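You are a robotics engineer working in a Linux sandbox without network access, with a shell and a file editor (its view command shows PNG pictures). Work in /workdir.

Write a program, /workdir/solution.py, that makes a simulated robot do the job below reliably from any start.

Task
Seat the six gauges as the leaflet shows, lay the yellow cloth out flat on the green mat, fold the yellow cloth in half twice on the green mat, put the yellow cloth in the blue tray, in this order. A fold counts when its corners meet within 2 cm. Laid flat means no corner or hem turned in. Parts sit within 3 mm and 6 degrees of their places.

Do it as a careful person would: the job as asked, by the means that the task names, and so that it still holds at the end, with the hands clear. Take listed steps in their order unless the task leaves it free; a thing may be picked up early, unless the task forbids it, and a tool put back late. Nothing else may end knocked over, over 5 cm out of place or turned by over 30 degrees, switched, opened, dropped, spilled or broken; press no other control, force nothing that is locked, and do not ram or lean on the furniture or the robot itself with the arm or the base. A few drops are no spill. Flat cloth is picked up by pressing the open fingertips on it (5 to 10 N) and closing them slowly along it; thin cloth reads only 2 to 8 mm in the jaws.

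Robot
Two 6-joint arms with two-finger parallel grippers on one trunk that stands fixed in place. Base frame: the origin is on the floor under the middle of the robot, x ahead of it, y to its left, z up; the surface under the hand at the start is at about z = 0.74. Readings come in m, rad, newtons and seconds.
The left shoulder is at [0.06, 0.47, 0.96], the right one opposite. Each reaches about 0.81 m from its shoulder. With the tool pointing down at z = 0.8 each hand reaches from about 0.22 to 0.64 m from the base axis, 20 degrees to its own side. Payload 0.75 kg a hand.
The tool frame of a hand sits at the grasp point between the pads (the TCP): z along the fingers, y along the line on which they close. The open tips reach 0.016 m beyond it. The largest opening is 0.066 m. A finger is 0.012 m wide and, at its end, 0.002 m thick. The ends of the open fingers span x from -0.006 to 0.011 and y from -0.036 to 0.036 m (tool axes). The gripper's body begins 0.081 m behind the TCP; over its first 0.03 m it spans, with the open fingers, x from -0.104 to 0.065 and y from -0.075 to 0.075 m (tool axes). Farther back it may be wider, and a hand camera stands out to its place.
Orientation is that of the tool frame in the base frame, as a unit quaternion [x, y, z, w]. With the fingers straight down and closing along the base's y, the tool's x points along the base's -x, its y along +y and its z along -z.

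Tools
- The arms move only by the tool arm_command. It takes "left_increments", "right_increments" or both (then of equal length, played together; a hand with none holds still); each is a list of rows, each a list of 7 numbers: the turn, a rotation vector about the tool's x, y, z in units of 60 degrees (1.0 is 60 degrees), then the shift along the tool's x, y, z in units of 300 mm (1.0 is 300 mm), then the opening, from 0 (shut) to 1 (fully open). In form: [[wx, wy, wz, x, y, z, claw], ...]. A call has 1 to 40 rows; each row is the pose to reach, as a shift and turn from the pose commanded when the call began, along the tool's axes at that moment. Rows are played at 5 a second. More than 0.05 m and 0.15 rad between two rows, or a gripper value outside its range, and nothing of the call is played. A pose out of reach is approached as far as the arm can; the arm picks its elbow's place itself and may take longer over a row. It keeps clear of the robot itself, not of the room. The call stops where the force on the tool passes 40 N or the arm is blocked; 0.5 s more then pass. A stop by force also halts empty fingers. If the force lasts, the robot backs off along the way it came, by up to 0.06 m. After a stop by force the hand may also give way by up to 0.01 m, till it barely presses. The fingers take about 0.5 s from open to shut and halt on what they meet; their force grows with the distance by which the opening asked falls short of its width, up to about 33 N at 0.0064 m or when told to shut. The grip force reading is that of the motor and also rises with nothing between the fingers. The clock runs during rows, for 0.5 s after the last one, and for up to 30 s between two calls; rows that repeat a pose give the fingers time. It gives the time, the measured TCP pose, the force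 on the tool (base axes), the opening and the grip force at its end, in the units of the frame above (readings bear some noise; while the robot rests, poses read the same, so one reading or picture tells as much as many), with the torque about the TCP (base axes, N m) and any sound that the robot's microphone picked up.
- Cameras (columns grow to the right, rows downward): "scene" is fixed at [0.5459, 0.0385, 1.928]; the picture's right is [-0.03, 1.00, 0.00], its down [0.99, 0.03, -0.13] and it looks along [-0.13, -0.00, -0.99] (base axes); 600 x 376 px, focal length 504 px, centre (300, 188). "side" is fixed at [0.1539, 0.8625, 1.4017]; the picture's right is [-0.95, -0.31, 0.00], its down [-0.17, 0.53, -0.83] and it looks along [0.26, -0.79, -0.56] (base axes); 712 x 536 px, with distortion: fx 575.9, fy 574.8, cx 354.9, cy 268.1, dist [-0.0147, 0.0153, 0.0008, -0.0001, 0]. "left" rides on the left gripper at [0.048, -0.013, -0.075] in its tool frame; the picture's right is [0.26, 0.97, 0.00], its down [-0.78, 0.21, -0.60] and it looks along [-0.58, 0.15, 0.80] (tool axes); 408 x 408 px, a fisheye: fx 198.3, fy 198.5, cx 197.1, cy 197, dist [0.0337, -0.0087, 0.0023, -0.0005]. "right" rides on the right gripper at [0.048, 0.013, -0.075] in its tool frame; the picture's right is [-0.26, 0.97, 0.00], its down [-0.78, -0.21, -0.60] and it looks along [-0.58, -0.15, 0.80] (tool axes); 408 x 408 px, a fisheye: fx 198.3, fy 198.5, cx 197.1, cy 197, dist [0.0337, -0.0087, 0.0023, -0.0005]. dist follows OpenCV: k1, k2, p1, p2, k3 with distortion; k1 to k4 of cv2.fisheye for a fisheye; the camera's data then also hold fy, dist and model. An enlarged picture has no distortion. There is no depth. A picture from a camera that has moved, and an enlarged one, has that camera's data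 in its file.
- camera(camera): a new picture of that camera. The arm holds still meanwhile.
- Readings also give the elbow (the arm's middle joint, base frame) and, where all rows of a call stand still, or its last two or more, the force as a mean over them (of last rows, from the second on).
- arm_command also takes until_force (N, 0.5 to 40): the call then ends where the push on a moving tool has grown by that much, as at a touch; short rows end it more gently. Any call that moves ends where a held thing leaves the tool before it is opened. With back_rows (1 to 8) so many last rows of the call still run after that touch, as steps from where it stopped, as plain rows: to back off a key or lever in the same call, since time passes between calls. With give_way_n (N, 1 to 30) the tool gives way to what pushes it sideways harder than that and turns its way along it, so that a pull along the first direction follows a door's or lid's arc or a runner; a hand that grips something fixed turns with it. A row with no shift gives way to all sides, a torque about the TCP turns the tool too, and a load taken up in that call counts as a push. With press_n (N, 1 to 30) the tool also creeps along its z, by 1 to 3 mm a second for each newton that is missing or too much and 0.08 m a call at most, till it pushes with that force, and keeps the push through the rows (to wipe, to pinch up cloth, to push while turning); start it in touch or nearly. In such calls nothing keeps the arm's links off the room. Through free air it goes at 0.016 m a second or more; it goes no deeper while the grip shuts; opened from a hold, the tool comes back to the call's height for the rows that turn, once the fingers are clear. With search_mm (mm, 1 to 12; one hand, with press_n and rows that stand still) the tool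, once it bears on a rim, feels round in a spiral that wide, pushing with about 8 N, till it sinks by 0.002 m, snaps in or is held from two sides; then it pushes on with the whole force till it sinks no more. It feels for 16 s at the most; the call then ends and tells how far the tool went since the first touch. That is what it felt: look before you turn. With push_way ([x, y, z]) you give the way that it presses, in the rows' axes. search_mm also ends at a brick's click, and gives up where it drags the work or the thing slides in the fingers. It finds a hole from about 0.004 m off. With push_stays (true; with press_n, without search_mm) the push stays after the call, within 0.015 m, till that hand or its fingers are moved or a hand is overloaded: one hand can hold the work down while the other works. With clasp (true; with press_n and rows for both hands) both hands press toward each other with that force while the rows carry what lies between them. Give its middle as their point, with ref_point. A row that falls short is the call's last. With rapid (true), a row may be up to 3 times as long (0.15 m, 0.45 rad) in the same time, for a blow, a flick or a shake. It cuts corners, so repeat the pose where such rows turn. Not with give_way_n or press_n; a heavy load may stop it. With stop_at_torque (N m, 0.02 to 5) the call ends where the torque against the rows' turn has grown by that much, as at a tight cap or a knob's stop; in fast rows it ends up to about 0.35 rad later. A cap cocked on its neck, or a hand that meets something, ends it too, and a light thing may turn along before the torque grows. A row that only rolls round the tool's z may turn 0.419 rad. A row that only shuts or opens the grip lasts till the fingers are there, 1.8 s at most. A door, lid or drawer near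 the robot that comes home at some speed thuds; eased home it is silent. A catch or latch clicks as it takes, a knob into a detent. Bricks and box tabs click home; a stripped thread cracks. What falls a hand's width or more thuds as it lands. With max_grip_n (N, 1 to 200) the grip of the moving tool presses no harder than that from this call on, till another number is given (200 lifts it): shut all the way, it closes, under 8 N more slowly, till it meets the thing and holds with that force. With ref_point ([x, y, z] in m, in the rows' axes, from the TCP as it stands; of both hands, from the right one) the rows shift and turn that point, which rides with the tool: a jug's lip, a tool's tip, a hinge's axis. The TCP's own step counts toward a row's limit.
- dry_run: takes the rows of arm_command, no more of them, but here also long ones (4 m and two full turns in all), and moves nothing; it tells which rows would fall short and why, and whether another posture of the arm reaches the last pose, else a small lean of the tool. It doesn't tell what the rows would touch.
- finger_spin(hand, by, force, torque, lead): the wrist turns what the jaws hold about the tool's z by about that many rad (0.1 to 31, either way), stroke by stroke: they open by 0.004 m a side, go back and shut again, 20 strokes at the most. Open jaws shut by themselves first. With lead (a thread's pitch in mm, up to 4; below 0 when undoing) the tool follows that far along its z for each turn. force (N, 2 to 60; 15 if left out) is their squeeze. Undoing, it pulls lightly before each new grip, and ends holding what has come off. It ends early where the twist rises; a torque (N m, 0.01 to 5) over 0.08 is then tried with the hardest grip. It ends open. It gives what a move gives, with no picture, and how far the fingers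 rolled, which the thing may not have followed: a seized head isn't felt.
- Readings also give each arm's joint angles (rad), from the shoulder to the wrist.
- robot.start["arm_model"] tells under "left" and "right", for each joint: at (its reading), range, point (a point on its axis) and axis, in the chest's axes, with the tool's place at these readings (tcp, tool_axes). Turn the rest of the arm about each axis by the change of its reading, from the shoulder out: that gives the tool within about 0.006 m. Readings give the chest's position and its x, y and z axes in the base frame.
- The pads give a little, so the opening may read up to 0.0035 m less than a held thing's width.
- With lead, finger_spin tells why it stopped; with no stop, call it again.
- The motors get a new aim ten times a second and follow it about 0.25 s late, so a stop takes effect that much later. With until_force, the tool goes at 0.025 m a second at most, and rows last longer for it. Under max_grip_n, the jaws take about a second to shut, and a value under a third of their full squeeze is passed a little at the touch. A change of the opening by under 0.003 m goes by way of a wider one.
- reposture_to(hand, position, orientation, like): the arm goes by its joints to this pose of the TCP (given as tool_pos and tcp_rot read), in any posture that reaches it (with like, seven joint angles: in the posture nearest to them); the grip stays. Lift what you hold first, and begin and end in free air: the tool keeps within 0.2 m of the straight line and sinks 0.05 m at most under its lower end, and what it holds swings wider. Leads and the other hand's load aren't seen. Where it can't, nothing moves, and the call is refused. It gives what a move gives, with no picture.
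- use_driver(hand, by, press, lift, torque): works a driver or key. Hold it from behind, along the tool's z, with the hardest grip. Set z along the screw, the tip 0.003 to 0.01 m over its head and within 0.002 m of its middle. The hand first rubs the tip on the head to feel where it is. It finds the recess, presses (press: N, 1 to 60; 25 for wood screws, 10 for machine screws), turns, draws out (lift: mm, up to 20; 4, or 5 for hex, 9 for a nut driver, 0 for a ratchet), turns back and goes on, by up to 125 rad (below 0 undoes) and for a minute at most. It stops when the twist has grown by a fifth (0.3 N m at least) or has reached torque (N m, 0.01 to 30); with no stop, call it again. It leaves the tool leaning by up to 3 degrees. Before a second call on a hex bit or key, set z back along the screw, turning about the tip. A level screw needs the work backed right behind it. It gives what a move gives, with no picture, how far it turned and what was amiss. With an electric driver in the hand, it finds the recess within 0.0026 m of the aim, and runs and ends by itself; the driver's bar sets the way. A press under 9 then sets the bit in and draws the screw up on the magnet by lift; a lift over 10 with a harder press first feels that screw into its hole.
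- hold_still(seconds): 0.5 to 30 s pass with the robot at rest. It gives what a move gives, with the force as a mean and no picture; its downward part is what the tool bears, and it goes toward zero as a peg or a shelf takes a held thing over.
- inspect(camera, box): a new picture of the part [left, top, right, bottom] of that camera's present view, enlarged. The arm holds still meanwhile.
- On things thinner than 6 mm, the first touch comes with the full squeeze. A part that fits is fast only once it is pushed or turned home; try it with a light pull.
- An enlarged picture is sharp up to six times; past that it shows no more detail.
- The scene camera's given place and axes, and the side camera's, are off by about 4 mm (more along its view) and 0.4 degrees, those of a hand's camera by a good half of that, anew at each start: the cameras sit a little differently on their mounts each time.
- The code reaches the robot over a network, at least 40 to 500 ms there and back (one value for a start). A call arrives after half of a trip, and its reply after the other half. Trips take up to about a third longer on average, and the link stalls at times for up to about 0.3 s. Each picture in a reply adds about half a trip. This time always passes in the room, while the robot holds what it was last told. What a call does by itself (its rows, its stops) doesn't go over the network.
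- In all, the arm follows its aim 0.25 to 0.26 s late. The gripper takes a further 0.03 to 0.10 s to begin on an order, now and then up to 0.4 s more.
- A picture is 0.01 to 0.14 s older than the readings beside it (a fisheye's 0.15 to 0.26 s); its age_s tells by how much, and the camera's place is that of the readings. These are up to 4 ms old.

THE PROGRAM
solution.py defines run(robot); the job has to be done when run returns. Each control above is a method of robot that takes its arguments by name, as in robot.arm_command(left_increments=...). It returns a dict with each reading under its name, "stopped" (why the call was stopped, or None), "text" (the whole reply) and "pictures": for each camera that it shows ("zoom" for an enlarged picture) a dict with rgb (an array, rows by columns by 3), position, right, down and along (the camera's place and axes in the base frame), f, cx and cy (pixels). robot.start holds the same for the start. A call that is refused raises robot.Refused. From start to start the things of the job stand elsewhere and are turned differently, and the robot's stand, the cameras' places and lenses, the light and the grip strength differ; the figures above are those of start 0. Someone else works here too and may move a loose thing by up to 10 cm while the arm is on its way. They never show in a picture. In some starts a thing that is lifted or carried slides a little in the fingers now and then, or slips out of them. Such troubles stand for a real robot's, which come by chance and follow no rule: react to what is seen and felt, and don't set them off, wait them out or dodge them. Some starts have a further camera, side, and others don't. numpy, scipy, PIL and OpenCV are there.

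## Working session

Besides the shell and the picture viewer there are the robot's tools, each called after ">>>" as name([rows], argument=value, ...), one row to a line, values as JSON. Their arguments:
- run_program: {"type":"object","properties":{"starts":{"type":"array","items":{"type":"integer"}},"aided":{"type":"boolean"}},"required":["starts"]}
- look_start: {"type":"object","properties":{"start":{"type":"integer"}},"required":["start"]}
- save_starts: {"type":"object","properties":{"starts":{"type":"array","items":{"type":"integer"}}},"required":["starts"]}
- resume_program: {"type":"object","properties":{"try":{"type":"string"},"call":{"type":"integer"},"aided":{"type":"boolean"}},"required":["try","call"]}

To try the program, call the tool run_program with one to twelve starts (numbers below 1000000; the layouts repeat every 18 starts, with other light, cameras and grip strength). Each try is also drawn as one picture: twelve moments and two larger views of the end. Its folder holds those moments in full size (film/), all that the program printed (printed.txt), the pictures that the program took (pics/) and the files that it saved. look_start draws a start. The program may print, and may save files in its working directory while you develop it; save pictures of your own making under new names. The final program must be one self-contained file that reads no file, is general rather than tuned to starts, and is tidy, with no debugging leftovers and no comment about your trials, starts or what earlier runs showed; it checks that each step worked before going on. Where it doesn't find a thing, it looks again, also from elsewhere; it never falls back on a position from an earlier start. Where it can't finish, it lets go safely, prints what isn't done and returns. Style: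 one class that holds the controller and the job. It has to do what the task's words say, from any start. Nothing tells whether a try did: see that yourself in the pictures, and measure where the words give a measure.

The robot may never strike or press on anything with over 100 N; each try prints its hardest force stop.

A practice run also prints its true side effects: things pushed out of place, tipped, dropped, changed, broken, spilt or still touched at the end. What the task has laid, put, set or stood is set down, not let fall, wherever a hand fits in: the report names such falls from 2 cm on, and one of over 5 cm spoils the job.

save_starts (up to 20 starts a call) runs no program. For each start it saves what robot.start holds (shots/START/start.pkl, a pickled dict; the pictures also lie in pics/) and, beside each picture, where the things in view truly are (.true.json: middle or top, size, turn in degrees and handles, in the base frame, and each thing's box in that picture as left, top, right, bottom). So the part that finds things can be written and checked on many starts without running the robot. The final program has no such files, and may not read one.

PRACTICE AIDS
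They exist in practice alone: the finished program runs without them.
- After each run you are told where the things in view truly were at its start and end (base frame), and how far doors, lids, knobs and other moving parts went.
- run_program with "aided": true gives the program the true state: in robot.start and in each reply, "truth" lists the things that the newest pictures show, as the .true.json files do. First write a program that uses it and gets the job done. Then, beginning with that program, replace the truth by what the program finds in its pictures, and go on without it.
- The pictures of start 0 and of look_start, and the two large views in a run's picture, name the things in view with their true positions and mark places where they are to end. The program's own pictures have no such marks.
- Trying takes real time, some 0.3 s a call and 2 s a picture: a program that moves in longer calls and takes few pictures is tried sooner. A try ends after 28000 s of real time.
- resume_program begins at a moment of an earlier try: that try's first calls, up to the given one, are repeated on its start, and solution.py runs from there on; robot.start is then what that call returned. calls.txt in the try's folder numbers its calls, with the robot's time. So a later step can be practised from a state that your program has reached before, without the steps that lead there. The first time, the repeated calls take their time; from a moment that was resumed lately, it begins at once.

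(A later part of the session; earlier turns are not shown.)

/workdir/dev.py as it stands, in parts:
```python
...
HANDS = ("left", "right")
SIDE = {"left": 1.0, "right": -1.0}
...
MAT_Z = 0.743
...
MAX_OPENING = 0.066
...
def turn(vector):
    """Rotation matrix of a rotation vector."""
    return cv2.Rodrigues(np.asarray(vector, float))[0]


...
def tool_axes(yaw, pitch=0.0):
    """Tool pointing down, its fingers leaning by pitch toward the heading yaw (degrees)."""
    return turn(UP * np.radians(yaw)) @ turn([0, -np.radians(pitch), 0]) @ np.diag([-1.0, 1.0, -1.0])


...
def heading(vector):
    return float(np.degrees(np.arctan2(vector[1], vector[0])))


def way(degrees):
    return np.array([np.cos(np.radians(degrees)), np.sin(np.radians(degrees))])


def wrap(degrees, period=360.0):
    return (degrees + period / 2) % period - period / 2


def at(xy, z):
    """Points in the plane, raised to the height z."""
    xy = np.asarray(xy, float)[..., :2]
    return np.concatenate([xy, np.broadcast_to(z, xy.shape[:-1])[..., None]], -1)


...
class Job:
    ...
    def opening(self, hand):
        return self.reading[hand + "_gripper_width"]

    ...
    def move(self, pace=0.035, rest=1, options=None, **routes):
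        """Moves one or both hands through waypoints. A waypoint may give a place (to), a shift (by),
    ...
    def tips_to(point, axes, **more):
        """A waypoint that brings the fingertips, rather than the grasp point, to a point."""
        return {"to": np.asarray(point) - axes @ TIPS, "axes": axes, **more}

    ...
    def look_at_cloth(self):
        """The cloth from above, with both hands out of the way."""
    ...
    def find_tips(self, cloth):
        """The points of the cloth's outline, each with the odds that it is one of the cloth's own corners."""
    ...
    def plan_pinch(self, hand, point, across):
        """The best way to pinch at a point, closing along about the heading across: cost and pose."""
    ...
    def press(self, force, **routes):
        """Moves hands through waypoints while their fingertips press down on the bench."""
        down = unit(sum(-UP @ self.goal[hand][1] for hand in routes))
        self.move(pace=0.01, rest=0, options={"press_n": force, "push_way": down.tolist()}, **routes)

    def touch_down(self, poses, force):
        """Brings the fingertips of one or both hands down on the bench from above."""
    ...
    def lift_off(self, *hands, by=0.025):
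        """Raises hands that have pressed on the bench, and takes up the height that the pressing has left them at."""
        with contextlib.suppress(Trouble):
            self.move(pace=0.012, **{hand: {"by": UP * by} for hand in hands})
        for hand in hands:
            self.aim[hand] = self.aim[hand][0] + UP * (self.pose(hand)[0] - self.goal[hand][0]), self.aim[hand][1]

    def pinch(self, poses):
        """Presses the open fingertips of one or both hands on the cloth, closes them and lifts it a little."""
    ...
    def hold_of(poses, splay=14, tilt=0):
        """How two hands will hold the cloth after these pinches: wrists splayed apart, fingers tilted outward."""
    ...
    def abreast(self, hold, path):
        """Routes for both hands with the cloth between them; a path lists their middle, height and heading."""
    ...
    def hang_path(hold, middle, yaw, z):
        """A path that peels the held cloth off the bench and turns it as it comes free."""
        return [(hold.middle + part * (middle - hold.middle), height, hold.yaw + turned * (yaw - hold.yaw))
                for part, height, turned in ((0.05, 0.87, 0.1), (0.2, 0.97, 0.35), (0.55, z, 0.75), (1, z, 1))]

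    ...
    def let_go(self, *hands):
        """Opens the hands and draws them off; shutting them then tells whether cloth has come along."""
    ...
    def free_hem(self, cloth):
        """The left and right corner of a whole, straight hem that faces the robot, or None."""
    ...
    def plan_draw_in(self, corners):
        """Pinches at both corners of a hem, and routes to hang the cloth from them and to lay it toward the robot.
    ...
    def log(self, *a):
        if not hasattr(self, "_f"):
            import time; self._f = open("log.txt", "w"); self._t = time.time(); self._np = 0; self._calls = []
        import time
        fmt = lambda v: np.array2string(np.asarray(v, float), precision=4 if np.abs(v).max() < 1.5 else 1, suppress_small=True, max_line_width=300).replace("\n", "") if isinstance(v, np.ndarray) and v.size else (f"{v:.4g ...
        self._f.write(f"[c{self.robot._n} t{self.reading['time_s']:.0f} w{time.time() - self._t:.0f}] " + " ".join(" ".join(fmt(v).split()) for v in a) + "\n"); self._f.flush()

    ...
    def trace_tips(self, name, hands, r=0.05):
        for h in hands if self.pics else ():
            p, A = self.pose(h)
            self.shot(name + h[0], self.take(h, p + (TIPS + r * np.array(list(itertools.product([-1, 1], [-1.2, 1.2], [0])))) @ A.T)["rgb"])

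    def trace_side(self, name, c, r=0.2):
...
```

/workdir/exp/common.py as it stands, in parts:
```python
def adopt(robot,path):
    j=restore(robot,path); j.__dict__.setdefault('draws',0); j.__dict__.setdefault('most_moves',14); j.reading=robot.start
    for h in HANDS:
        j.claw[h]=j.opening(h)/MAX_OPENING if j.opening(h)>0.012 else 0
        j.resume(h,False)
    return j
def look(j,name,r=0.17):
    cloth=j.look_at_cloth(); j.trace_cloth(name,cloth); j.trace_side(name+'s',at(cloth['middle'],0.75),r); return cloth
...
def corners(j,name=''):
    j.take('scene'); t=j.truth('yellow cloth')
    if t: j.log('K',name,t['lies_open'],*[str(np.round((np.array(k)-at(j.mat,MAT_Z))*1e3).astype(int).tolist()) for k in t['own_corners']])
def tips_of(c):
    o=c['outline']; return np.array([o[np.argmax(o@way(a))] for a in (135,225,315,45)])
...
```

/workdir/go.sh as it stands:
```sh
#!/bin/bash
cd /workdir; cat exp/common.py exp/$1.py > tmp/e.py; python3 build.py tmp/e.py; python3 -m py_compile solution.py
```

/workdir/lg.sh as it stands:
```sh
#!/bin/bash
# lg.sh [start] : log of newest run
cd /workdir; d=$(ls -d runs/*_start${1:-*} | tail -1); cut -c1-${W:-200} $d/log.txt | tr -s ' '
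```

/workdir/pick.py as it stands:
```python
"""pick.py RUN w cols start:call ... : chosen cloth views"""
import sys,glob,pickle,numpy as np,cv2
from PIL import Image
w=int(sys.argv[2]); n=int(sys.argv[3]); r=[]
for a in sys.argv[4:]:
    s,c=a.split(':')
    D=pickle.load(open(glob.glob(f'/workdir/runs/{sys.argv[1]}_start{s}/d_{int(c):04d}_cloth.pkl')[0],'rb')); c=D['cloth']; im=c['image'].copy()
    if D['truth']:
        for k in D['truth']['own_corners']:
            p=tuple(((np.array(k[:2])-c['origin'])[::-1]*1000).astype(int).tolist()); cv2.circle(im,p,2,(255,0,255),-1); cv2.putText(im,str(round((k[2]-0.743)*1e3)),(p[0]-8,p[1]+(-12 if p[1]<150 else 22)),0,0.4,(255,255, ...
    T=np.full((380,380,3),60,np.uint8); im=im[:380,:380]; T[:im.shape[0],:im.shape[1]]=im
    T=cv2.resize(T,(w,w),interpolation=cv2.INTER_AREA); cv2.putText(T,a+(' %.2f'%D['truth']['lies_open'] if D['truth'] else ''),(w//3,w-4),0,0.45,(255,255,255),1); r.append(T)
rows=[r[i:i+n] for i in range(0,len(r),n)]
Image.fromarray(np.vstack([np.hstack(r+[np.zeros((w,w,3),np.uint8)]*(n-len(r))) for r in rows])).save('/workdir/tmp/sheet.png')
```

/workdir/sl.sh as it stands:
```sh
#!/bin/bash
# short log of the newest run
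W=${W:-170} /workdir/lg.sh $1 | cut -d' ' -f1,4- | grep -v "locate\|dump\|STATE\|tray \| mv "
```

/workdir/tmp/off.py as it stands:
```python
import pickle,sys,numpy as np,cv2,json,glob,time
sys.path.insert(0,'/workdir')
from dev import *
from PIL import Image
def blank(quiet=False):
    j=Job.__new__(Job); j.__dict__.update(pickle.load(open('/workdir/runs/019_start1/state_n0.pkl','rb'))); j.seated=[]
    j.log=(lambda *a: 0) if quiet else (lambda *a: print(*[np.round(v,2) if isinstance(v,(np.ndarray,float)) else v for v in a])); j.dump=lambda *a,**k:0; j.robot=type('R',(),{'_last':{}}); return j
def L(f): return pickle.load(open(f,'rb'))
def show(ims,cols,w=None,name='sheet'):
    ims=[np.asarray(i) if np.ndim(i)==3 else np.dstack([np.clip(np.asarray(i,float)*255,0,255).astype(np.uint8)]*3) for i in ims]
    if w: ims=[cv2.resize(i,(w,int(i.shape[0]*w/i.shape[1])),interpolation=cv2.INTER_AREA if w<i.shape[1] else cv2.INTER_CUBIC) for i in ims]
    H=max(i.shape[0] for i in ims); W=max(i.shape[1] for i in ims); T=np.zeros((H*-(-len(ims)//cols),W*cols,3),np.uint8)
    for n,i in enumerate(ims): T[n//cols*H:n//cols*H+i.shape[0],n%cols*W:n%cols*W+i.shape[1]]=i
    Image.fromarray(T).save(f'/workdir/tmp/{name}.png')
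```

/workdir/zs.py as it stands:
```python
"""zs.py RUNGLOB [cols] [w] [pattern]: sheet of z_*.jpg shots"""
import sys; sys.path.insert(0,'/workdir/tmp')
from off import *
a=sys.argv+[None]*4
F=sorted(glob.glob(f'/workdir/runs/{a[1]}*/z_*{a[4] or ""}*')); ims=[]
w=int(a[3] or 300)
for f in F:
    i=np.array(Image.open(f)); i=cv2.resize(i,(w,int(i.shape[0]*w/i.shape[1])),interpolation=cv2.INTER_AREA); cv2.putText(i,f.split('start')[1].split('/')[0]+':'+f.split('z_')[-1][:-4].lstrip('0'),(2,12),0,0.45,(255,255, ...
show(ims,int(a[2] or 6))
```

View /workdir/tmp/sheet.png

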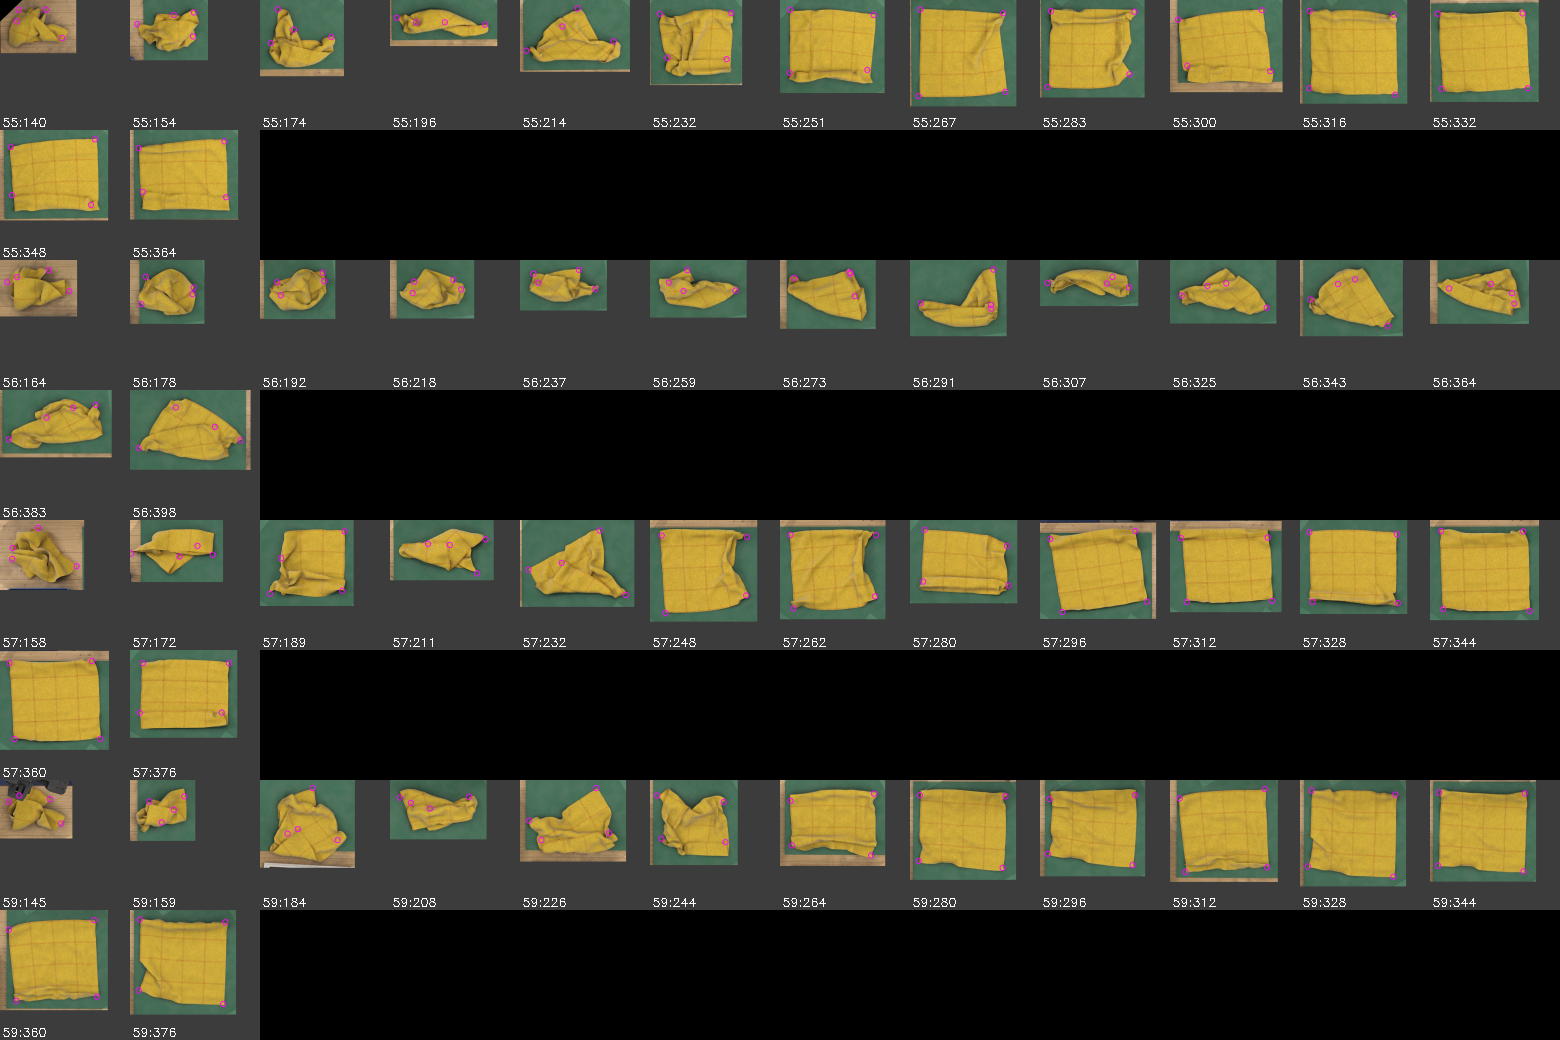

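```bash
cd /workdir && python3 pick.py 065 380 4 55:251 55:267 55:316 57:248 57:296 57:360 59:280 59:328; grep -B12 -A3 "passed its limit" runs/065_start56/log.txt | cut -c1-170 | head -16
```

```text
[c197 t333 w511] mv 5 l:[0.372,-0.131,0.763] e[4.7,-7.1,1.1] F[-3,8,10] w49.8 g0.3 r:[0.418,-0.295,0.761] e[1.3,0.2,-2.7] F[-3,-3,17] w49.8 g0.5 {'press_n': 6.5, 'push_wa
[c198 t336 w521] mv 3 l:[0.371,-0.133,0.763] e[3.1,-9.6,0.3] F[3,-5,7] w2.0 g33.4 r:[0.416,-0.296,0.761] e[-0.5,-0.3,-3.1] F[-4,-5,21] w3.0 g32.7
[c199 t336 w524] mv 1 l:[0.371,-0.133,0.763] e[3.1,-9.6,0.4] F[2,-6,7] w2.0 g33.5 r:[0.416,-0.296,0.761] e[-0.5,-0.3,-3.1] F[-3,-2,20] w3.0 g32.6
[c200 t338 w529] mv 4 l:[0.366,-0.126,0.774] e[-1.4,-2.5,-13.7] F[15,-29,-10] w2.0 g33.1 r:[0.412,-0.298,0.776] e[-4.2,-2.3,-13.0] F[2,0,-11] w3.0 g32.3
[c200 t338 w529] PINCH 2.0mm 33.1N 3.0mm 32.3N
[c201 t342 w542] mv 19 l:[0.256,-0.044,1.086] e[0.8,-3.8,0.8] F[1,-2,-9] w2.0 g33.6 r:[0.256,-0.216,1.088] e[-0.9,-2.0,2.1] F[10,10,8] w2.7 g32.9
[c202 t343 w545] mv 2 l:[0.256,-0.039,1.087] e[0.2,-4.3,1.0] F[10,-28,10] w2.0 g33.0 r:[0.257,-0.221,1.088] e[0.4,-2.2,2.0] F[8,11,5] w2.7 g33.3
[c203 t344 w549] mv 2 l:[0.256,-0.033,1.085] e[0.1,-3.4,-0.6] F[4,-12,-1] w2.0 g33.6 r:[0.256,-0.226,1.088] e[-0.1,-1.6,2.1] F[9,12,4] w2.7 g33.5
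[c204 t345 w554] mv 2 l:[0.256,-0.027,1.087] e[0.2,-2.5,0.8] F[4,-12,-1] w2.0 g33.2 r:[0.256,-0.232,1.088] e[-0.8,-1.8,1.7] F[9,13,6] w2.7 g33.1
[c205 t346 w560] mv 2 l:[0.255,-0.024,1.086] e[-0.6,-4.7,0.2] F[9,-28,8] w2.0 g32.3 r:[0.255,-0.235,1.087] e[-1.9,0.5,1.4] F[10,14,5] w2.7 g33.0
[c206 t348 w566] mv 2 l:[0.253,-0.02,1.09] e[-3.4,-6.0,4.3] F[-9,18,-14] w2.0 g33.0 r:[0.254,-0.238,1.088] e[-2.7,3.4,2.3] F[10,18,4] w2.7 g33.2
[c207 t349 w574] mv 2 l:[0.25,-0.017,1.088] e[-5.8,-8.0,2.3] F[8,-33,8] w2.0 g33.0 r:[0.253,-0.241,1.089] e[-3.2,5.3,2.6] F[11,20,5] w2.7 g33.1
[c208 t350 w582] mv 2 l:[0.247,-0.017,1.086] e[-9.4,-13.7,0.4] F[2,-8,4] w2.0 g33.5 r:[0.25,-0.242,1.089] e[-6.2,10.4,2.6] F[-4,1,-4] w2.7 g32.6 stopped in row 2 (left ha
[c208 t350 w582] TROUBLE stopped in row 2 (left hand): the force on the tool passed its limit at 40 N (the readings are from after the stop); the commanded pose is now th
[c209 t351 w588] mv 2 l:[0.248,-0.012,1.086] e[1.6,4.9,-0.1] F[10,-28,12] w65.8 g0.1
[c210 t352 w595] mv 3 l:[0.233,0.034,1.128] e[4.2,4.0,1.9] F[7,-23,10] w65.8 g0.1
```

View /workdir/tmp/sheet.png

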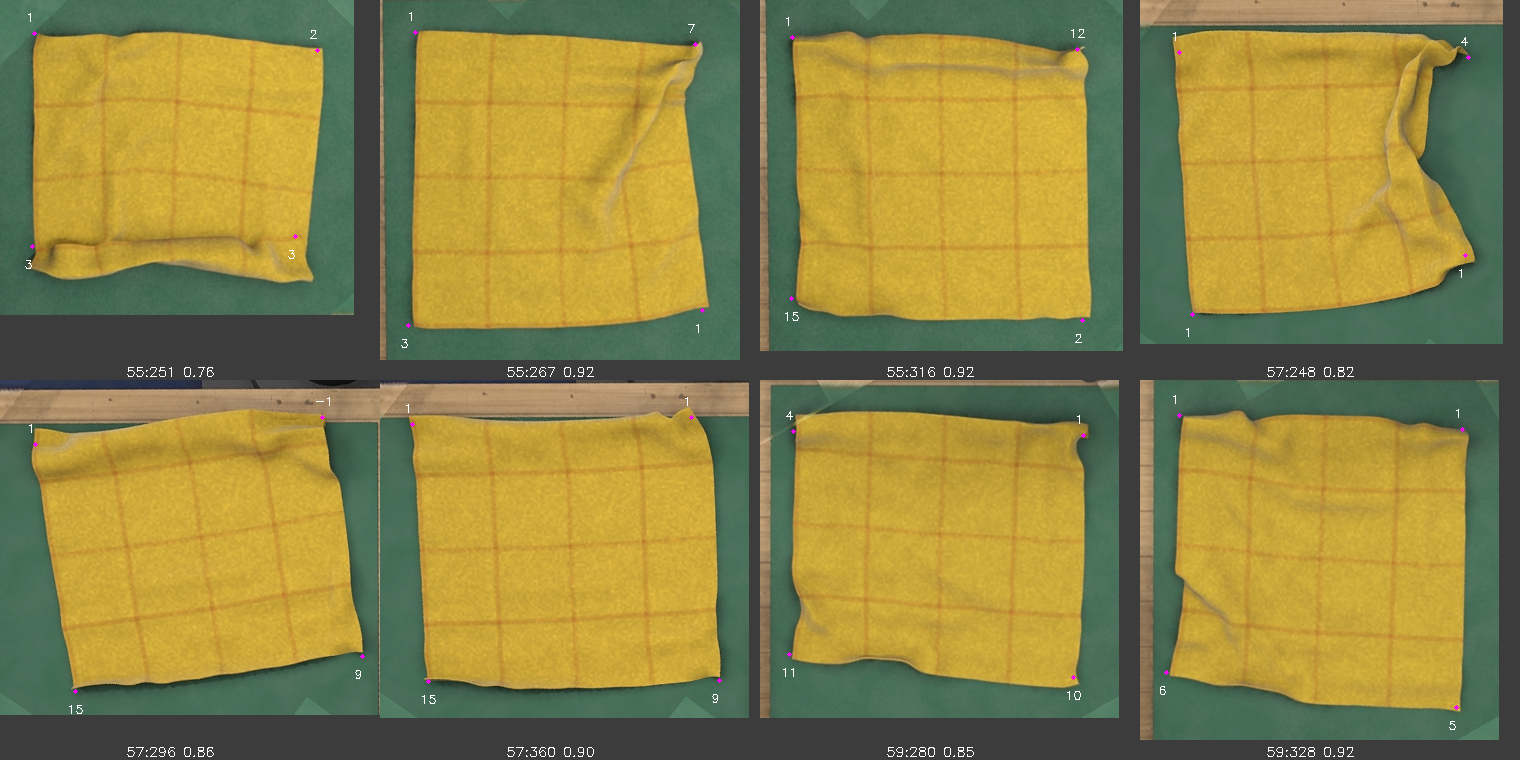

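```bash
cd /workdir && grep " mv " runs/061_start54/log.txt | tr -s ' ' | cut -d' ' -f1,4- | sed -e 's/ g[0-9.]*//g' -e "s/{'press_n': \([0-9.]*\).*/P\1/" | sed -n 4,16p | cut -c1-160
```

```text
[c12 mv 3 l:[0.347,0.106,0.762] e[0.5,-2.9,-1.9] F[-4,6,11] w2.3 r:[0.331,-0.155,0.763] e[0.3,2.0,-1.0] F[-4,-5,9] w2.3
[c13 mv 1 l:[0.347,0.106,0.762] e[0.5,-2.9,-2.0] F[-3,6,11] w2.3 r:[0.331,-0.155,0.763] e[0.3,2.0,-1.0] F[-4,-5,9] w2.3
[c14 mv 4 l:[0.344,0.108,0.782] e[-2.8,-0.9,-7.4] F[0,2,-9] w2.3 r:[0.329,-0.157,0.783] e[-1.4,-0.4,-5.9] F[4,4,-10] w2.3
[c17 mv 22 l:[0.617,0.105,1.035] e[-2.1,-1.7,-6.9] F[-20,10,-5] w2.3 r:[0.618,-0.173,1.035] e[-2.6,-1.6,-8.1] F[-25,-10,-6] w2.3
[c19 mv 23 l:[0.355,0.102,0.788] e[-3.4,-0.5,-3.2] F[11,-11,-7] w2.3 r:[0.354,-0.171,0.79] e[-3.6,-2.4,-0.8] F[13,12,-7] w2.3
[c25 mv 7 l:[0.37,0.099,0.765] e[-3.1,-3.6,1.2] F[-8,8,5] w2.3 r:[0.369,-0.166,0.766] e[-3.9,2.7,2.4] F[-9,-6,7] w2.3
[c26 mv 6 l:[0.371,0.098,0.762] e[-1.9,-4.1,-1.7] F[-7,5,10] w2.3 r:[0.371,-0.165,0.763] e[-2.6,3.4,-0.2] F[-12,-10,11] w2.3 P4
[c31 mv 9 l:[0.333,0.094,0.763] e[20.1,-8.4,-0.6] F[17,-7,9] w18.2 r:[0.334,-0.162,0.764] e[20.5,6.4,0.6] F[20,7,9] w17.8 P4
[c35 mv 6 l:[0.314,0.099,0.798] e[0.4,-3.1,-25.2] F[1,0,-9] w20.1 r:[0.314,-0.17,0.802] e[1.0,-1.5,-21.4] F[-2,-2,-13] w19.8
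[c36 mv 15 l:[0.16,0.226,1.061] e[9.5,6.4,1.0] F[5,-11,4] w20.1 r:[0.158,-0.227,1.062] e[7.5,-6.6,1.7] F[5,12,3] w19.8
```

```bash
cd /workdir && cat >> exp/common.py <<'EOF'
def hem_lay(j,k,inset=0.018,op=0.046,side=0.016,back=0.015,tilt=8,pull=0.07,taut=0.003,force=2,part=0.011):
    poses={}; yaw0=wrap(heading(k[0]-k[1])-90); X=np.array([1.,0]); pics,j.pics=j.pics,False
    for h,c in zip(HANDS,k):
        p=c+(inset+op/2)*way(yaw0)-SIDE[h]*side*way(yaw0+90)
        poses[h]=dict(j.plan_pinch(h,p,yaw0)[1],claw=op/MAX_OPENING)
    hold=j.hold_of(poses,tilt=tilt)
    hold=hold._replace(span=0.3-2*side+taut); drop=0.3-inset-op
    y=j.mat[1]; far=np.array([j.mat[0]+0.17,y]); near=np.array([j.mat[0]-0.165+inset+pull-back,y])
    j.pinch(poses); j.pics=pics
    j.move(pace=0.03,rest=4,**j.abreast(hold,j.hang_path(hold,far,0,MAT_Z+drop+0.045))); corners(j,'hang')
    h0=inset+0.02
    path=[(far+(near-far)*a,MAT_Z+h0+(drop-h0)*b,0) for a,b in ((0.04,1),(0.3,0.8),(0.55,0.55),(0.75,0.25),(0.88,0.06),(1,0))]
    j.move(pace=0.02,**j.abreast(hold,path)); corners(j,'low')
    j.move(pace=0.008,**j.abreast(hold,[(near+back*a*X,MAT_Z+h0*b,0) for a,b in ((0.1,0.75),(0.6,0.45),(1,0.15))]))
    j.press(force,**{h:{'rows':6} for h in HANDS}); j.trace_side('down',at(near,0.77),0.15); corners(j,'down')
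    j.press(force,**{h:[{'rows':4,'claw':0.02/MAX_OPENING,'by':[-0.015,part*SIDE[h],0]},{'by':[-0.02,0,0]}] for h in HANDS}); j.trace_tips('half',HANDS); j.trace_side('half',at(near,0.77),0.15); corners(j,'half')
    j.press(force,**{h:{'by':[0.035-pull,0,0]} for h in HANDS}); j.trace_tips('open',HANDS); corners(j,'open')
    j.lift_off(*HANDS,by=0.06)
EOF
cat > exp/e28.py <<'EOF'
def run(robot):
    j=adopt(robot,'/workdir/runs/048_start54/state_flat.pkl'); j.pics=True
    c=j.look_at_cloth(); k=tips_of(c)
    hem_lay(j,k)
    c=look(j,'b'); corners(j)
EOF
cat > mv.sh <<'EOF'
grep " mv " $(ls -d /workdir/runs/$1* | tail -1)/log.txt | tr -s ' ' | cut -d' ' -f1,4- | sed -e 's/ g[0-9.]*//g' -e "s/{'press_n': \([0-9.]*\).*/P\1/" | cut -c1-160
EOF
chmod +x mv.sh; ./go.sh e28
```

```text
(no output)
```

>>> resume_program(try="048_start54", call=241, aided=true)

```text
start 54: the program ran to its end; ended at 437 s after 36 calls; force stops 0; side effects: none; picture: runs/066_start54/film.png
truly, at the start (base frame, m): green plug gauge middle [0.396, 0.455, 0.778], turned 117.0 degrees; orange plug gauge middle [0.448, 0.182, 0.778], turned -88.0 degrees; blue plug gauge middle [0.429, 0.287, 0.778], turned 132.0 degrees; black plug gauge middle [0.367, 0.279, 0.778], turned -102.0 degrees; small ring gauge middle [0.382, 0.208, 0.748], turned -111.0 degrees; large ring gauge middle [0.416, 0.368, 0.75], turned -20.0 degrees; yellow cloth middle [0.371, -0.418, 0.763], its own corners [[0.287, -0.414, 0.754], [0.326, -0.486, 0.742], [0.335, -0.471, 0.775], [0.435, -0.321, 0.741]], 20% lying open; green mat top [0.461, -0.03, 0.743], turned 90.0 degrees; cloth tray top [0.586, -0.365, 0.744], turned -90.0 degrees; gauge stand middle [0.536, 0.305, 0.762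], turned -90.0 degrees; blue tray middle [0.586, -0.365, 0.755], turned -90.0 degrees; leaflet middle [0.784, -0.017, 0.873], turned -93.0 degrees
truly, at the end (base frame, m): green plug gauge middle [0.562, 0.38, 0.792], turned 107.0 degrees; orange plug gauge middle [0.563, 0.332, 0.792], turned -66.0 degrees; blue plug gauge middle [0.564, 0.282, 0.792], turned 148.0 degrees; black plug gauge middle [0.565, 0.23, 0.792], turned -34.0 degrees; small ring gauge middle [0.508, 0.351, 0.778], turned -126.0 degrees; large ring gauge middle [0.51, 0.259, 0.78], turned 10.0 degrees; yellow cloth middle [0.432, -0.032, 0.747], its own corners [[0.301, 0.112, 0.744], [0.573, 0.117, 0.744], [0.574, -0.174, 0.744], [0.297, -0.159, 0.753]], 91% lying open; green mat top [0.461, -0.03, 0.743], turned 90.0 degrees; cloth tray top [0.586, -0.365, 0.744], turned -90.0 degrees
```

```bash
cd /workdir && ./sl.sh; ./mv.sh 066 | grep "P2"; python3 zs.py 066 4 330
```

```text
[c11 PINCH 2.3mm 26.9N 2.3mm 27.1N
[c13 K hang 0.14 [169, 141, 241] [202, 146, 43] [211, -133, 42] [185, -139, 240]
[c15 K low 0.8 [-99, 150, 9] [146, 148, 1] [145, -137, 1] [-93, -144, 5]
[c20 K down 0.81 [-101, 143, 1] [146, 148, 1] [145, -137, 1] [-101, -138, 2]
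[c25 K half 0.89 [-124, 151, 0] [145, 148, 1] [145, -137, 1] [-128, -141, 3]
[c29 K open 0.89 [-155, 149, 0] [119, 154, 1] [126, -138, 1] [-145, -129, 15]
[c34 CLOTH b area 0.8873 rect [282.5 301.5] 1 mid [-0.0196 -0.0012]
[c34 TRUE 0.91 0.769 gaps [272. 395. 271. 291. 390. 278.] z [ 1. 1. 1. 10.]
[c36 K 0.91 [-157, 145, 1] [115, 150, 1] [116, -141, 1] [-161, -126, 10]
[c17 mv 6 l:[0.381,0.096,0.77] e[1.4,-8.8,5.2] F[-5,3,8] w2.3 r:[0.382,-0.163,0.764] e[2.4,7.3,-0.9] F[-13,-8,11] w2.3 P2
[c21 mv 6 l:[0.35,0.11,0.763] e[5.9,-5.1,-1.2] F[12,-10,-3] w19.8 r:[0.359,-0.174,0.764] e[14.6,7.0,-0.1] F[16,10,1] w18.5 P2
[c26 mv 4 l:[0.319,0.11,0.763] e[10.1,-5.7,-1.5] F[12,-10,0] w19.1 r:[0.33,-0.173,0.764] e[20.6,8.7,-0.2] F[19,9,6] w17.8 P2
```

View /workdir/tmp/sheet.png

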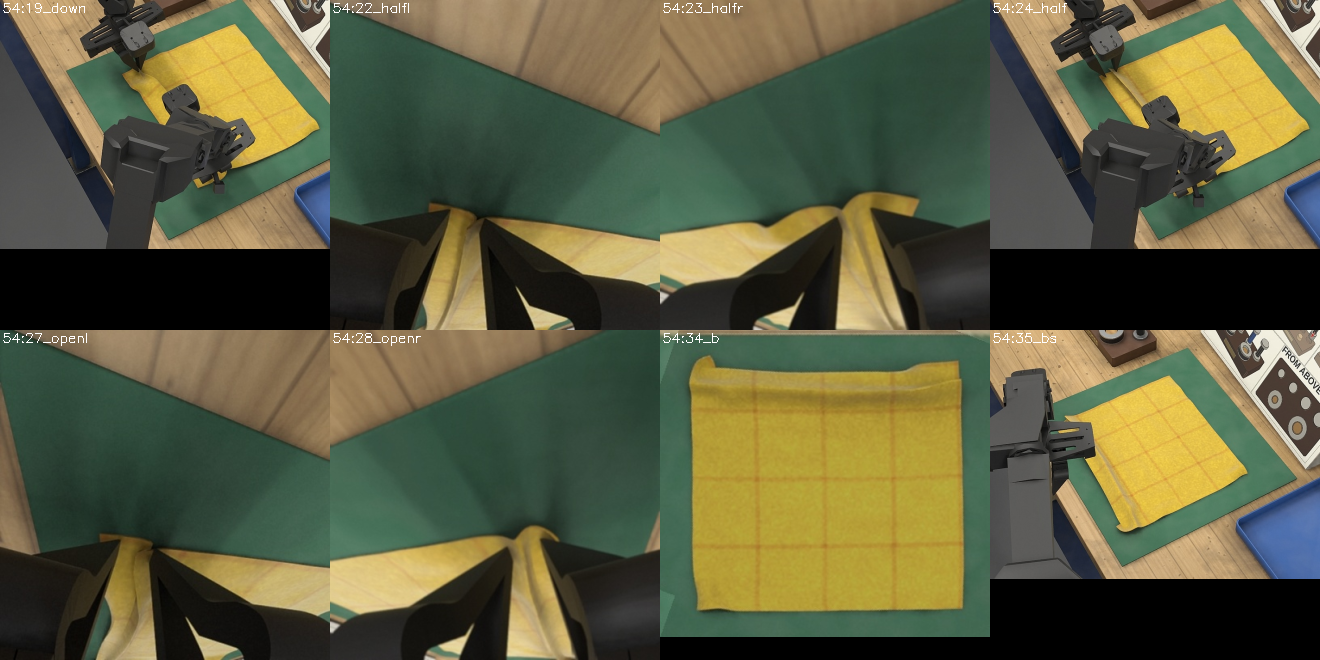

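```bash
cd /workdir && python3 - <<'EOF'
c=open('exp/common.py').read()
c=c.replace("""[{'rows':4,'claw':0.02/MAX_OPENING,'by':[-0.015,part*SIDE[h],0]},{'by':[-0.02,0,0]}]""","""[{'rows':2,'claw':0.015/MAX_OPENING,'by':[-0.012,part*SIDE[h],0]},{'rows':8,'claw':0.062/MAX_OPENING,'by':[-0.028,0,0]}]""").replace("[0.035-pull,0,0]","[-0.012,0,0]").replace("inset+pull-back,y])","inset+pull+0.005-back,y])")
open('exp/common.py','w').write(c)
EOF
./go.sh e28
```

```text
(no output)
```

>>> resume_program(try="048_start54", call=241, aided=true)

```text
start 54: the program ran to its end; ended at 438 s after 36 calls; force stops 0; side effects: none; picture: runs/067_start54/film.png
truly, at the start (base frame, m): green plug gauge middle [0.396, 0.455, 0.778], turned 117.0 degrees; orange plug gauge middle [0.448, 0.182, 0.778], turned -88.0 degrees; blue plug gauge middle [0.429, 0.287, 0.778], turned 132.0 degrees; black plug gauge middle [0.367, 0.279, 0.778], turned -102.0 degrees; small ring gauge middle [0.382, 0.208, 0.748], turned -111.0 degrees; large ring gauge middle [0.416, 0.368, 0.75], turned -20.0 degrees; yellow cloth middle [0.371, -0.418, 0.763], its own corners [[0.287, -0.414, 0.754], [0.326, -0.486, 0.742], [0.335, -0.471, 0.775], [0.435, -0.321, 0.741]], 20% lying open; green mat top [0.461, -0.03, 0.743], turned 90.0 degrees; cloth tray top [0.586, -0.365, 0.744], turned -90.0 degrees; gauge stand middle [0.536, 0.305, 0.762], turned -90.0 degrees; blue tray middle [0.586, -0.365, 0.755], turned -90.0 degrees; leaflet middle [0.784, -0.017, 0.873], turned -93.0 degrees
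truly, at the end (base frame, m): green plug gauge middle [0.562, 0.38, 0.792], turned 107.0 degrees; orange plug gauge middle [0.563, 0.332, 0.792], turned -66.0 degrees; blue plug gauge middle [0.564, 0.282, 0.792], turned 148.0 degrees; black plug gauge middle [0.565, 0.23, 0.792], turned -34.0 degrees; small ring gauge middle [0.508, 0.351, 0.778], turned -126.0 degrees; large ring gauge middle [0.51, 0.259, 0.78], turned 10.0 degrees; yellow cloth middle [0.454, -0.023, 0.746], its own corners [[0.297, 0.113, 0.744], [0.591, 0.125, 0.744], [0.602, -0.164, 0.744], [0.376, -0.167, 0.744]], 91% lying open; green mat top [0.461, -0.03, 0.743], turned 90.0 degrees; cloth tray top [0.586, -0.365, 0.744], turned -90.0 degrees
```

```bash
cd /workdir && ./sl.sh; ./mv.sh 067 | grep "P2"; python3 zs.py 067 4 330
```

```text
[c11 PINCH 2.3mm 27.2N 2.3mm 23.7N
[c13 K hang 0.14 [167, 141, 242] [190, 148, 44] [207, -133, 42] [181, -137, 240]
[c15 K low 0.82 [-97, 151, 10] [150, 148, 1] [149, -138, 1] [-84, -141, 5]
[c20 K down 0.81 [-100, 146, 1] [150, 148, 1] [149, -138, 1] [-83, -141, 1]
[c25 K half 0.89 [-143, 147, 1] [150, 148, 1] [148, -138, 1] [-88, -135, 1]
[c29 K open 0.9 [-153, 145, 1] [143, 153, 1] [148, -138, 1] [-85, -136, 1]
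[c34 CLOTH b area 0.8872 rect [297.5 300. ] 2 mid [0.002 0.0092]
[c34 TRUE 0.91 0.763 gaps [294. 412. 291. 289. 363. 226.] z [1. 1. 1. 1.]
[c36 K 0.91 [-161, 146, 1] [133, 158, 1] [144, -131, 1] [-82, -134, 1]
[c17 mv 6 l:[0.384,0.099,0.763] e[-0.6,-5.4,-1.8] F[-9,6,7] w2.3 r:[0.389,-0.162,0.773] e[4.3,8.8,8.4] F[-4,-2,8] w2.3 P2
[c21 mv 10 l:[0.359,0.11,0.767] e[14.5,-5.1,2.2] F[15,-8,4] w61.1 r:[0.354,-0.178,0.766] e[9.7,3.5,1.9] F[16,9,-5] w61.1 P2
[c26 mv 2 l:[0.349,0.109,0.767] e[16.6,-6.3,2.3] F[16,-8,4] w61.1 r:[0.345,-0.178,0.767] e[12.6,3.8,2.1] F[17,6,1] w60.7 P2
```

View /workdir/tmp/sheet.png

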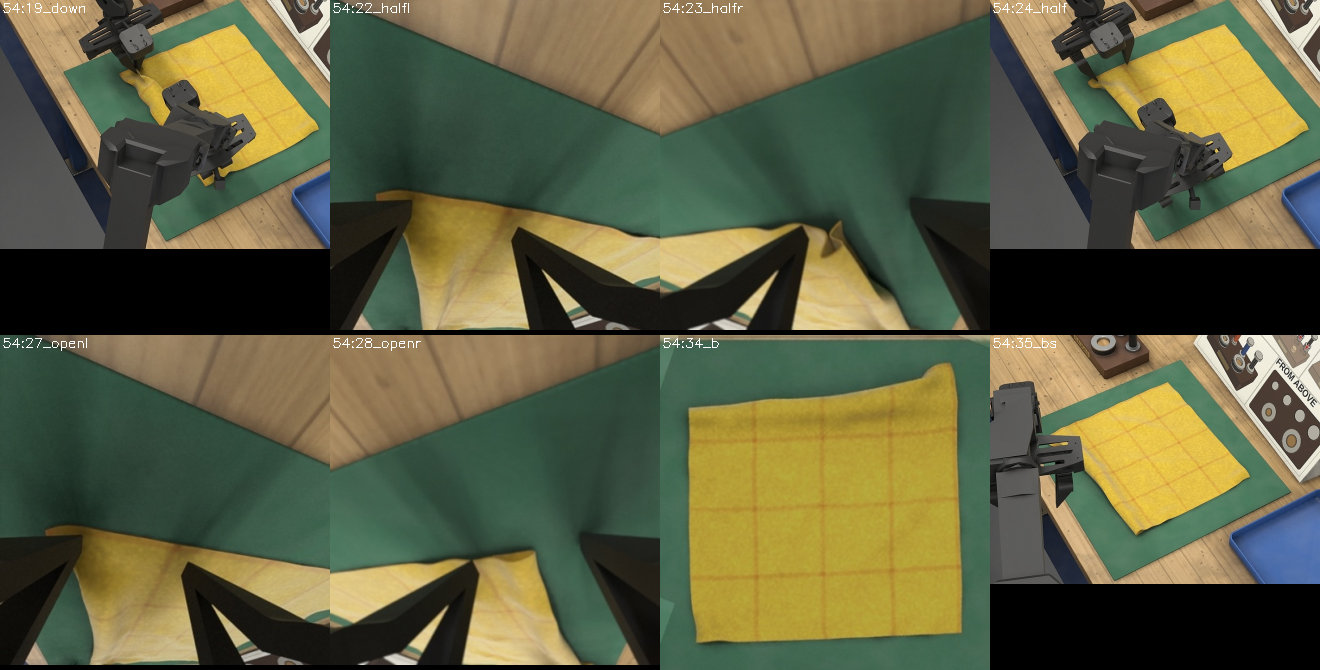

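```bash
cd /workdir && cat > exp/e30.py <<'EOF'
def run(robot):
    j=adopt(robot,'/workdir/runs/065_start55/state_n251.pkl')
    c=j.look_at_cloth(); c['tips']=j.find_tips(c); k=j.free_hem(c); corners(j); j.log((np.array(k)-j.mat)*1e3)
    poses,hang,lay=j.plan_draw_in(k); j.pics=True
    for h in HANDS: A=poses[h]['axes']; j.log(h,'close',heading(A[:,1]),'z',A[:,2])
    j.touch_down(poses,6.5); j.trace_tips('pre',HANDS,0.04)
    for w in 0.03,0.018,0.0:
        j.move(rest=1,**{h:{'claw':w/MAX_OPENING,'rows':2} for h in HANDS}); j.trace_tips('w',HANDS,0.04); corners(j)
    j.lift_off(*HANDS); j.log('P',*[j.opening(h) for h in HANDS]); j.trace_tips('up',HANDS,0.04)
    j.move(pace=0.03,rest=4,**hang); j.trace_tips('hang',HANDS,0.06)
    j.move(pace=0.02,**lay); j.trace_tips('lay',HANDS,0.06); j.let_go(*HANDS)
    look(j,'b')
EOF
./go.sh e30
```

```text
(no output)
```

>>> resume_program(try="065_start55", call=251, aided=true)

```text
start 55: the program ran to its end; ended at 503 s after 39 calls; force stops 0; side effects: none; picture: runs/068_start55/film.png
truly, at the start (base frame, m): green plug gauge middle [0.341, 0.231, 0.778], turned -74.0 degrees; orange plug gauge middle [0.33, 0.326, 0.778], turned -102.0 degrees; blue plug gauge middle [0.43, 0.564, 0.778], turned 67.0 degrees; black plug gauge middle [0.47, 0.445, 0.778], turned -1.0 degrees; small ring gauge middle [0.372, 0.417, 0.748], turned -155.0 degrees; large ring gauge middle [0.526, 0.507, 0.75], turned 5.0 degrees; yellow cloth middle [0.414, -0.378, 0.759], its own corners [[0.354, -0.329, 0.765], [0.393, -0.428, 0.742], [0.354, -0.422, 0.741], [0.449, -0.274, 0.741]], 19% lying open; green mat top [0.511, 0.02, 0.743], turned 90.0 degrees; cloth tray top [0.636, -0.315, 0.744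], turned -90.0 degrees; gauge stand middle [0.586, 0.355, 0.762], turned -90.0 degrees; blue tray middle [0.636, -0.315, 0.755], turned -90.0 degrees
truly, at the end (base frame, m): green plug gauge middle [0.614, 0.43, 0.792], turned 6.0 degrees; orange plug gauge middle [0.615, 0.382, 0.792], turned -141.0 degrees; blue plug gauge middle [0.616, 0.331, 0.792], turned 80.0 degrees; black plug gauge middle [0.617, 0.279, 0.792], turned -47.0 degrees; small ring gauge middle [0.56, 0.4, 0.778], turned -152.0 degrees; large ring gauge middle [0.561, 0.308, 0.78], turned -27.0 degrees; yellow cloth middle [0.505, -0.008, 0.745], its own corners [[0.644, -0.16, 0.746], [0.37, -0.144, 0.744], [0.363, 0.139, 0.747], [0.656, 0.135, 0.744]], 97% lying open; green mat top [0.511, 0.02, 0.743], turned 90.0 degrees; cloth tray top [0.636, -0.315, 0.744], turned -90.0 degrees
```

```bash
cd /workdir && ./sl.sh; python3 zs.py 068 6 250
```

```text
[c2 HEMS (np.float64(1.62), np.float64(0.284))
[c3 K 0.76 [119, -160, 3] [-93, -158, 1] [-76, 125, 2] [109, 103, 3]
[c3 [[ -79.2 129. ] [ -93.3 -154.3]]
[c3 left close -1.034 z [-0.0044 -0.2419 -0.9703]
[c3 right close 179 z [ 0.0042 0.2419 -0.9703]
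[c14 K 0.76 [117, -162, 3] [-89, -159, 4] [-75, 123, 6] [109, 104, 3]
[c18 K 0.82 [131, -167, 14] [-82, -154, 1] [-67, 119, 20] [120, 105, 9]
[c22 K 0.82 [132, -174, 8] [-77, -153, 1] [-63, 118, 20] [119, 105, 10]
[c23 P 0.002 0.0023
[c37 CLOTH b area 0.9654 rect [298.7 299.8] -1 mid [-0.0025 -0.0267]
[c37 TRUE 0.97 0.759 gaps [274. 410. 295. 283. 400. 293.] z [3. 1. 4. 1.]
```

View /workdir/tmp/sheet.png

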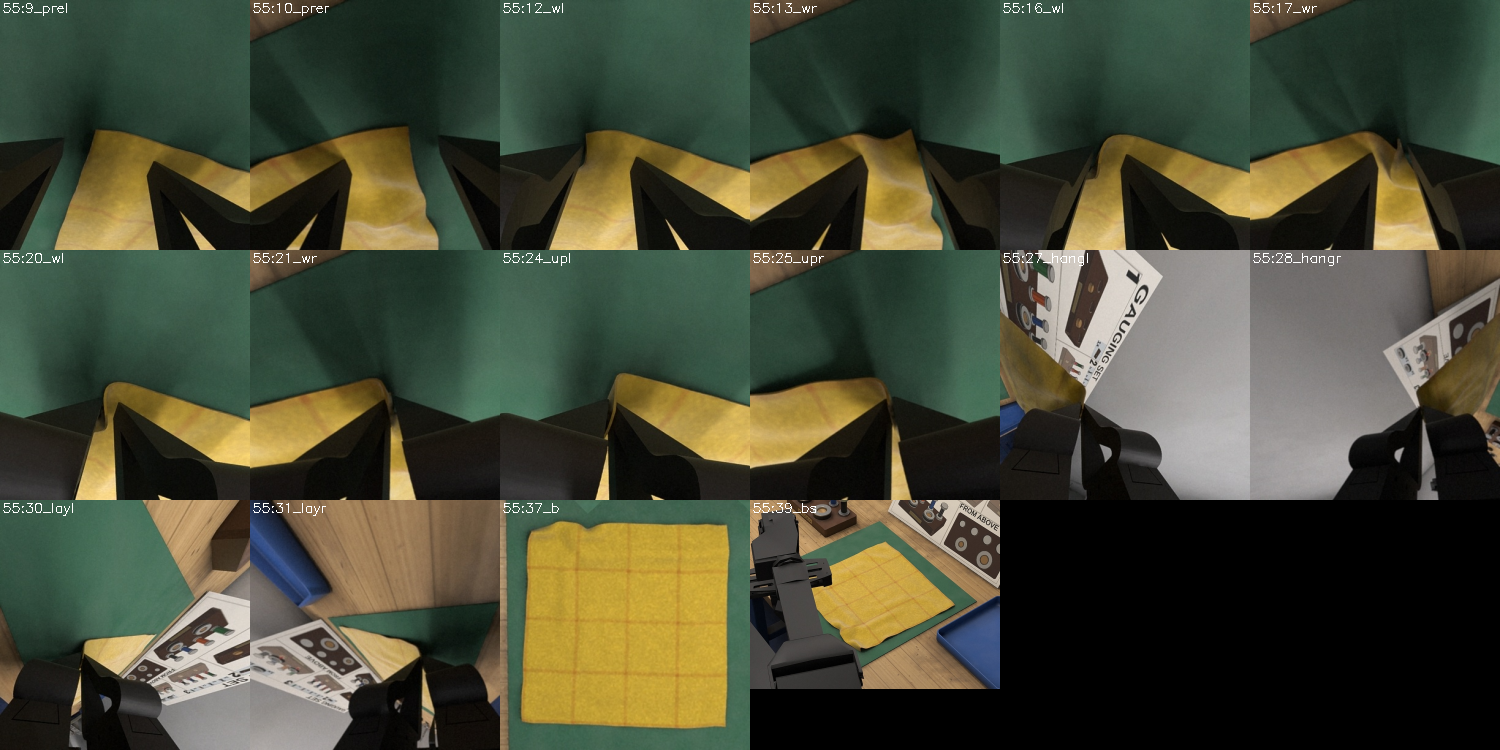

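```bash
cd /workdir && cat >> exp/common.py <<'EOF'
def spatula(j,k,tilts=(40,40),op=0.03,lead=0.008,slide=0.04,side=0.014,force=2):
    yaw0=wrap(heading(k[0]-k[1])-90); X,Y=at(way(yaw0),0),at(way(yaw0+90),0); poses={}; ups={}
    for h,c,t in zip(HANDS,k,tilts):
        A=turn(-Y*np.radians(t))@tool_axes(yaw0-90*SIDE[h]); up=ups[h]=A[:,1]*np.sign(A[2,1])
        poses[h]=j.tips_to(at(c,MAT_Z)-lead*X-SIDE[h]*side*Y+up*(op/2+0.002),A,claw=op/MAX_OPENING)
    j.touch_down(poses,force); j.trace_tips('pre',HANDS,0.04); corners(j)
    j.press(force,**{h:{'by':X*slide/2} for h in HANDS}); j.trace_tips('s1',HANDS,0.04); corners(j)
    j.press(force,**{h:{'by':X*slide/2} for h in HANDS}); j.trace_tips('s2',HANDS,0.04); corners(j); j.trace_side('s2',at(np.mean(k[:2],0),0.76),0.15)
    j.move(rest=3,**{h:{'claw':0,'by':-ups[h]*op/2*0.8,'rows':5} for h in HANDS})
    j.lift_off(*HANDS); j.log('P',*[j.opening(h) for h in HANDS]); j.trace_tips('up',HANDS,0.04); corners(j)
    return poses
EOF
cat > exp/e31.py <<'EOF'
def run(robot):
    j=adopt(robot,'/workdir/runs/048_start54/state_flat.pkl')
    c=j.look_at_cloth(); k=tips_of(c); j.pics=True
    spatula(j,k,(42,28))
EOF
./go.sh e31
```

```text
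(no output)
```

>>> resume_program(try="048_start54", call=241, aided=true)

```text
start 54: the program crashed; ended at 400 s after 7 calls; force stops 0; side effects: none; picture: runs/069_start54/film.png
truly, at the start (base frame, m): green plug gauge middle [0.396, 0.455, 0.778], turned 117.0 degrees; orange plug gauge middle [0.448, 0.182, 0.778], turned -88.0 degrees; blue plug gauge middle [0.429, 0.287, 0.778], turned 132.0 degrees; black plug gauge middle [0.367, 0.279, 0.778], turned -102.0 degrees; small ring gauge middle [0.382, 0.208, 0.748], turned -111.0 degrees; large ring gauge middle [0.416, 0.368, 0.75], turned -20.0 degrees; yellow cloth middle [0.371, -0.418, 0.763], its own corners [[0.287, -0.414, 0.754], [0.326, -0.486, 0.742], [0.335, -0.471, 0.775], [0.435, -0.321, 0.741]], 20% lying open; green mat top [0.461, -0.03, 0.743], turned 90.0 degrees; cloth tray top [0.586, -0.365, 0.744], turned -90.0 degrees; gauge stand middle [0.536, 0.305, 0.762], turned -90.0 degrees; blue tray middle [0.586, -0.365, 0.755], turned -90.0 degrees; leaflet middle [0.784, -0.017, 0.873], turned -93.0 degrees
truly, at the end (base frame, m): green plug gauge middle [0.562, 0.38, 0.792], turned 107.0 degrees; orange plug gauge middle [0.563, 0.332, 0.792], turned -66.0 degrees; blue plug gauge middle [0.564, 0.282, 0.792], turned 148.0 degrees; black plug gauge middle [0.565, 0.23, 0.792], turned -34.0 degrees; small ring gauge middle [0.508, 0.351, 0.778], turned -126.0 degrees; large ring gauge middle [0.51, 0.259, 0.78], turned 10.0 degrees; yellow cloth middle [0.455, -0.027, 0.745], its own corners [[0.319, 0.125, 0.75], [0.613, 0.106, 0.744], [0.591, -0.168, 0.747], [0.308, -0.167, 0.744]], 96% lying open; green mat top [0.461, -0.03, 0.743],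 turned 90.0 degrees; cloth tray top [0.586, -0.365, 0.744], turned -90.0 degrees; gauge stand middle [0.534, 0.304, 0.762], turned -89.0 degrees; blue tray middle [0.586, -0.365, 0.755], turned -90.0 degrees
Traceback (most recent call last):
  File "solution.py", line 1892, in run
    spatula(j,k,(42,28))
    ~~~~~~~^^^^^^^^^^^^^
  File "solution.py", line 1883, in spatula
    j.touch_down(poses,force); j.trace_tips('pre',HANDS,0.04); corners(j)
    ~~~~~~~~~~~~^^^^^^^^^^^^^
  File "solution.py", line 1352, in touch_down
    self.move(pace=0.012, **{hand: {"to": pose["to"] + UP * 0.005} for hand, pose in poses.items()})
    ~~~~~~~~~^^^^^^^^^^^^^^^^^^^^^^^^^^^^^^^^^^^^^^^^^^^^^^^^^^^^^^^^^^^^^^^^^^^^^^^^^^^^^^^^^^^^^^^
  File "solution.py", line 303, in move
    self.play(aims, rest, options or {})
    ~~~~~~~~~^^^^^^^^^^^^^^^^^^^^^^^^^^^
  File "solution.py", line 334, in play
    raise Trouble(self.reading["stopped"] or "a pose is out of reach")
<run_path>.Trouble: a pose is out of reach
```

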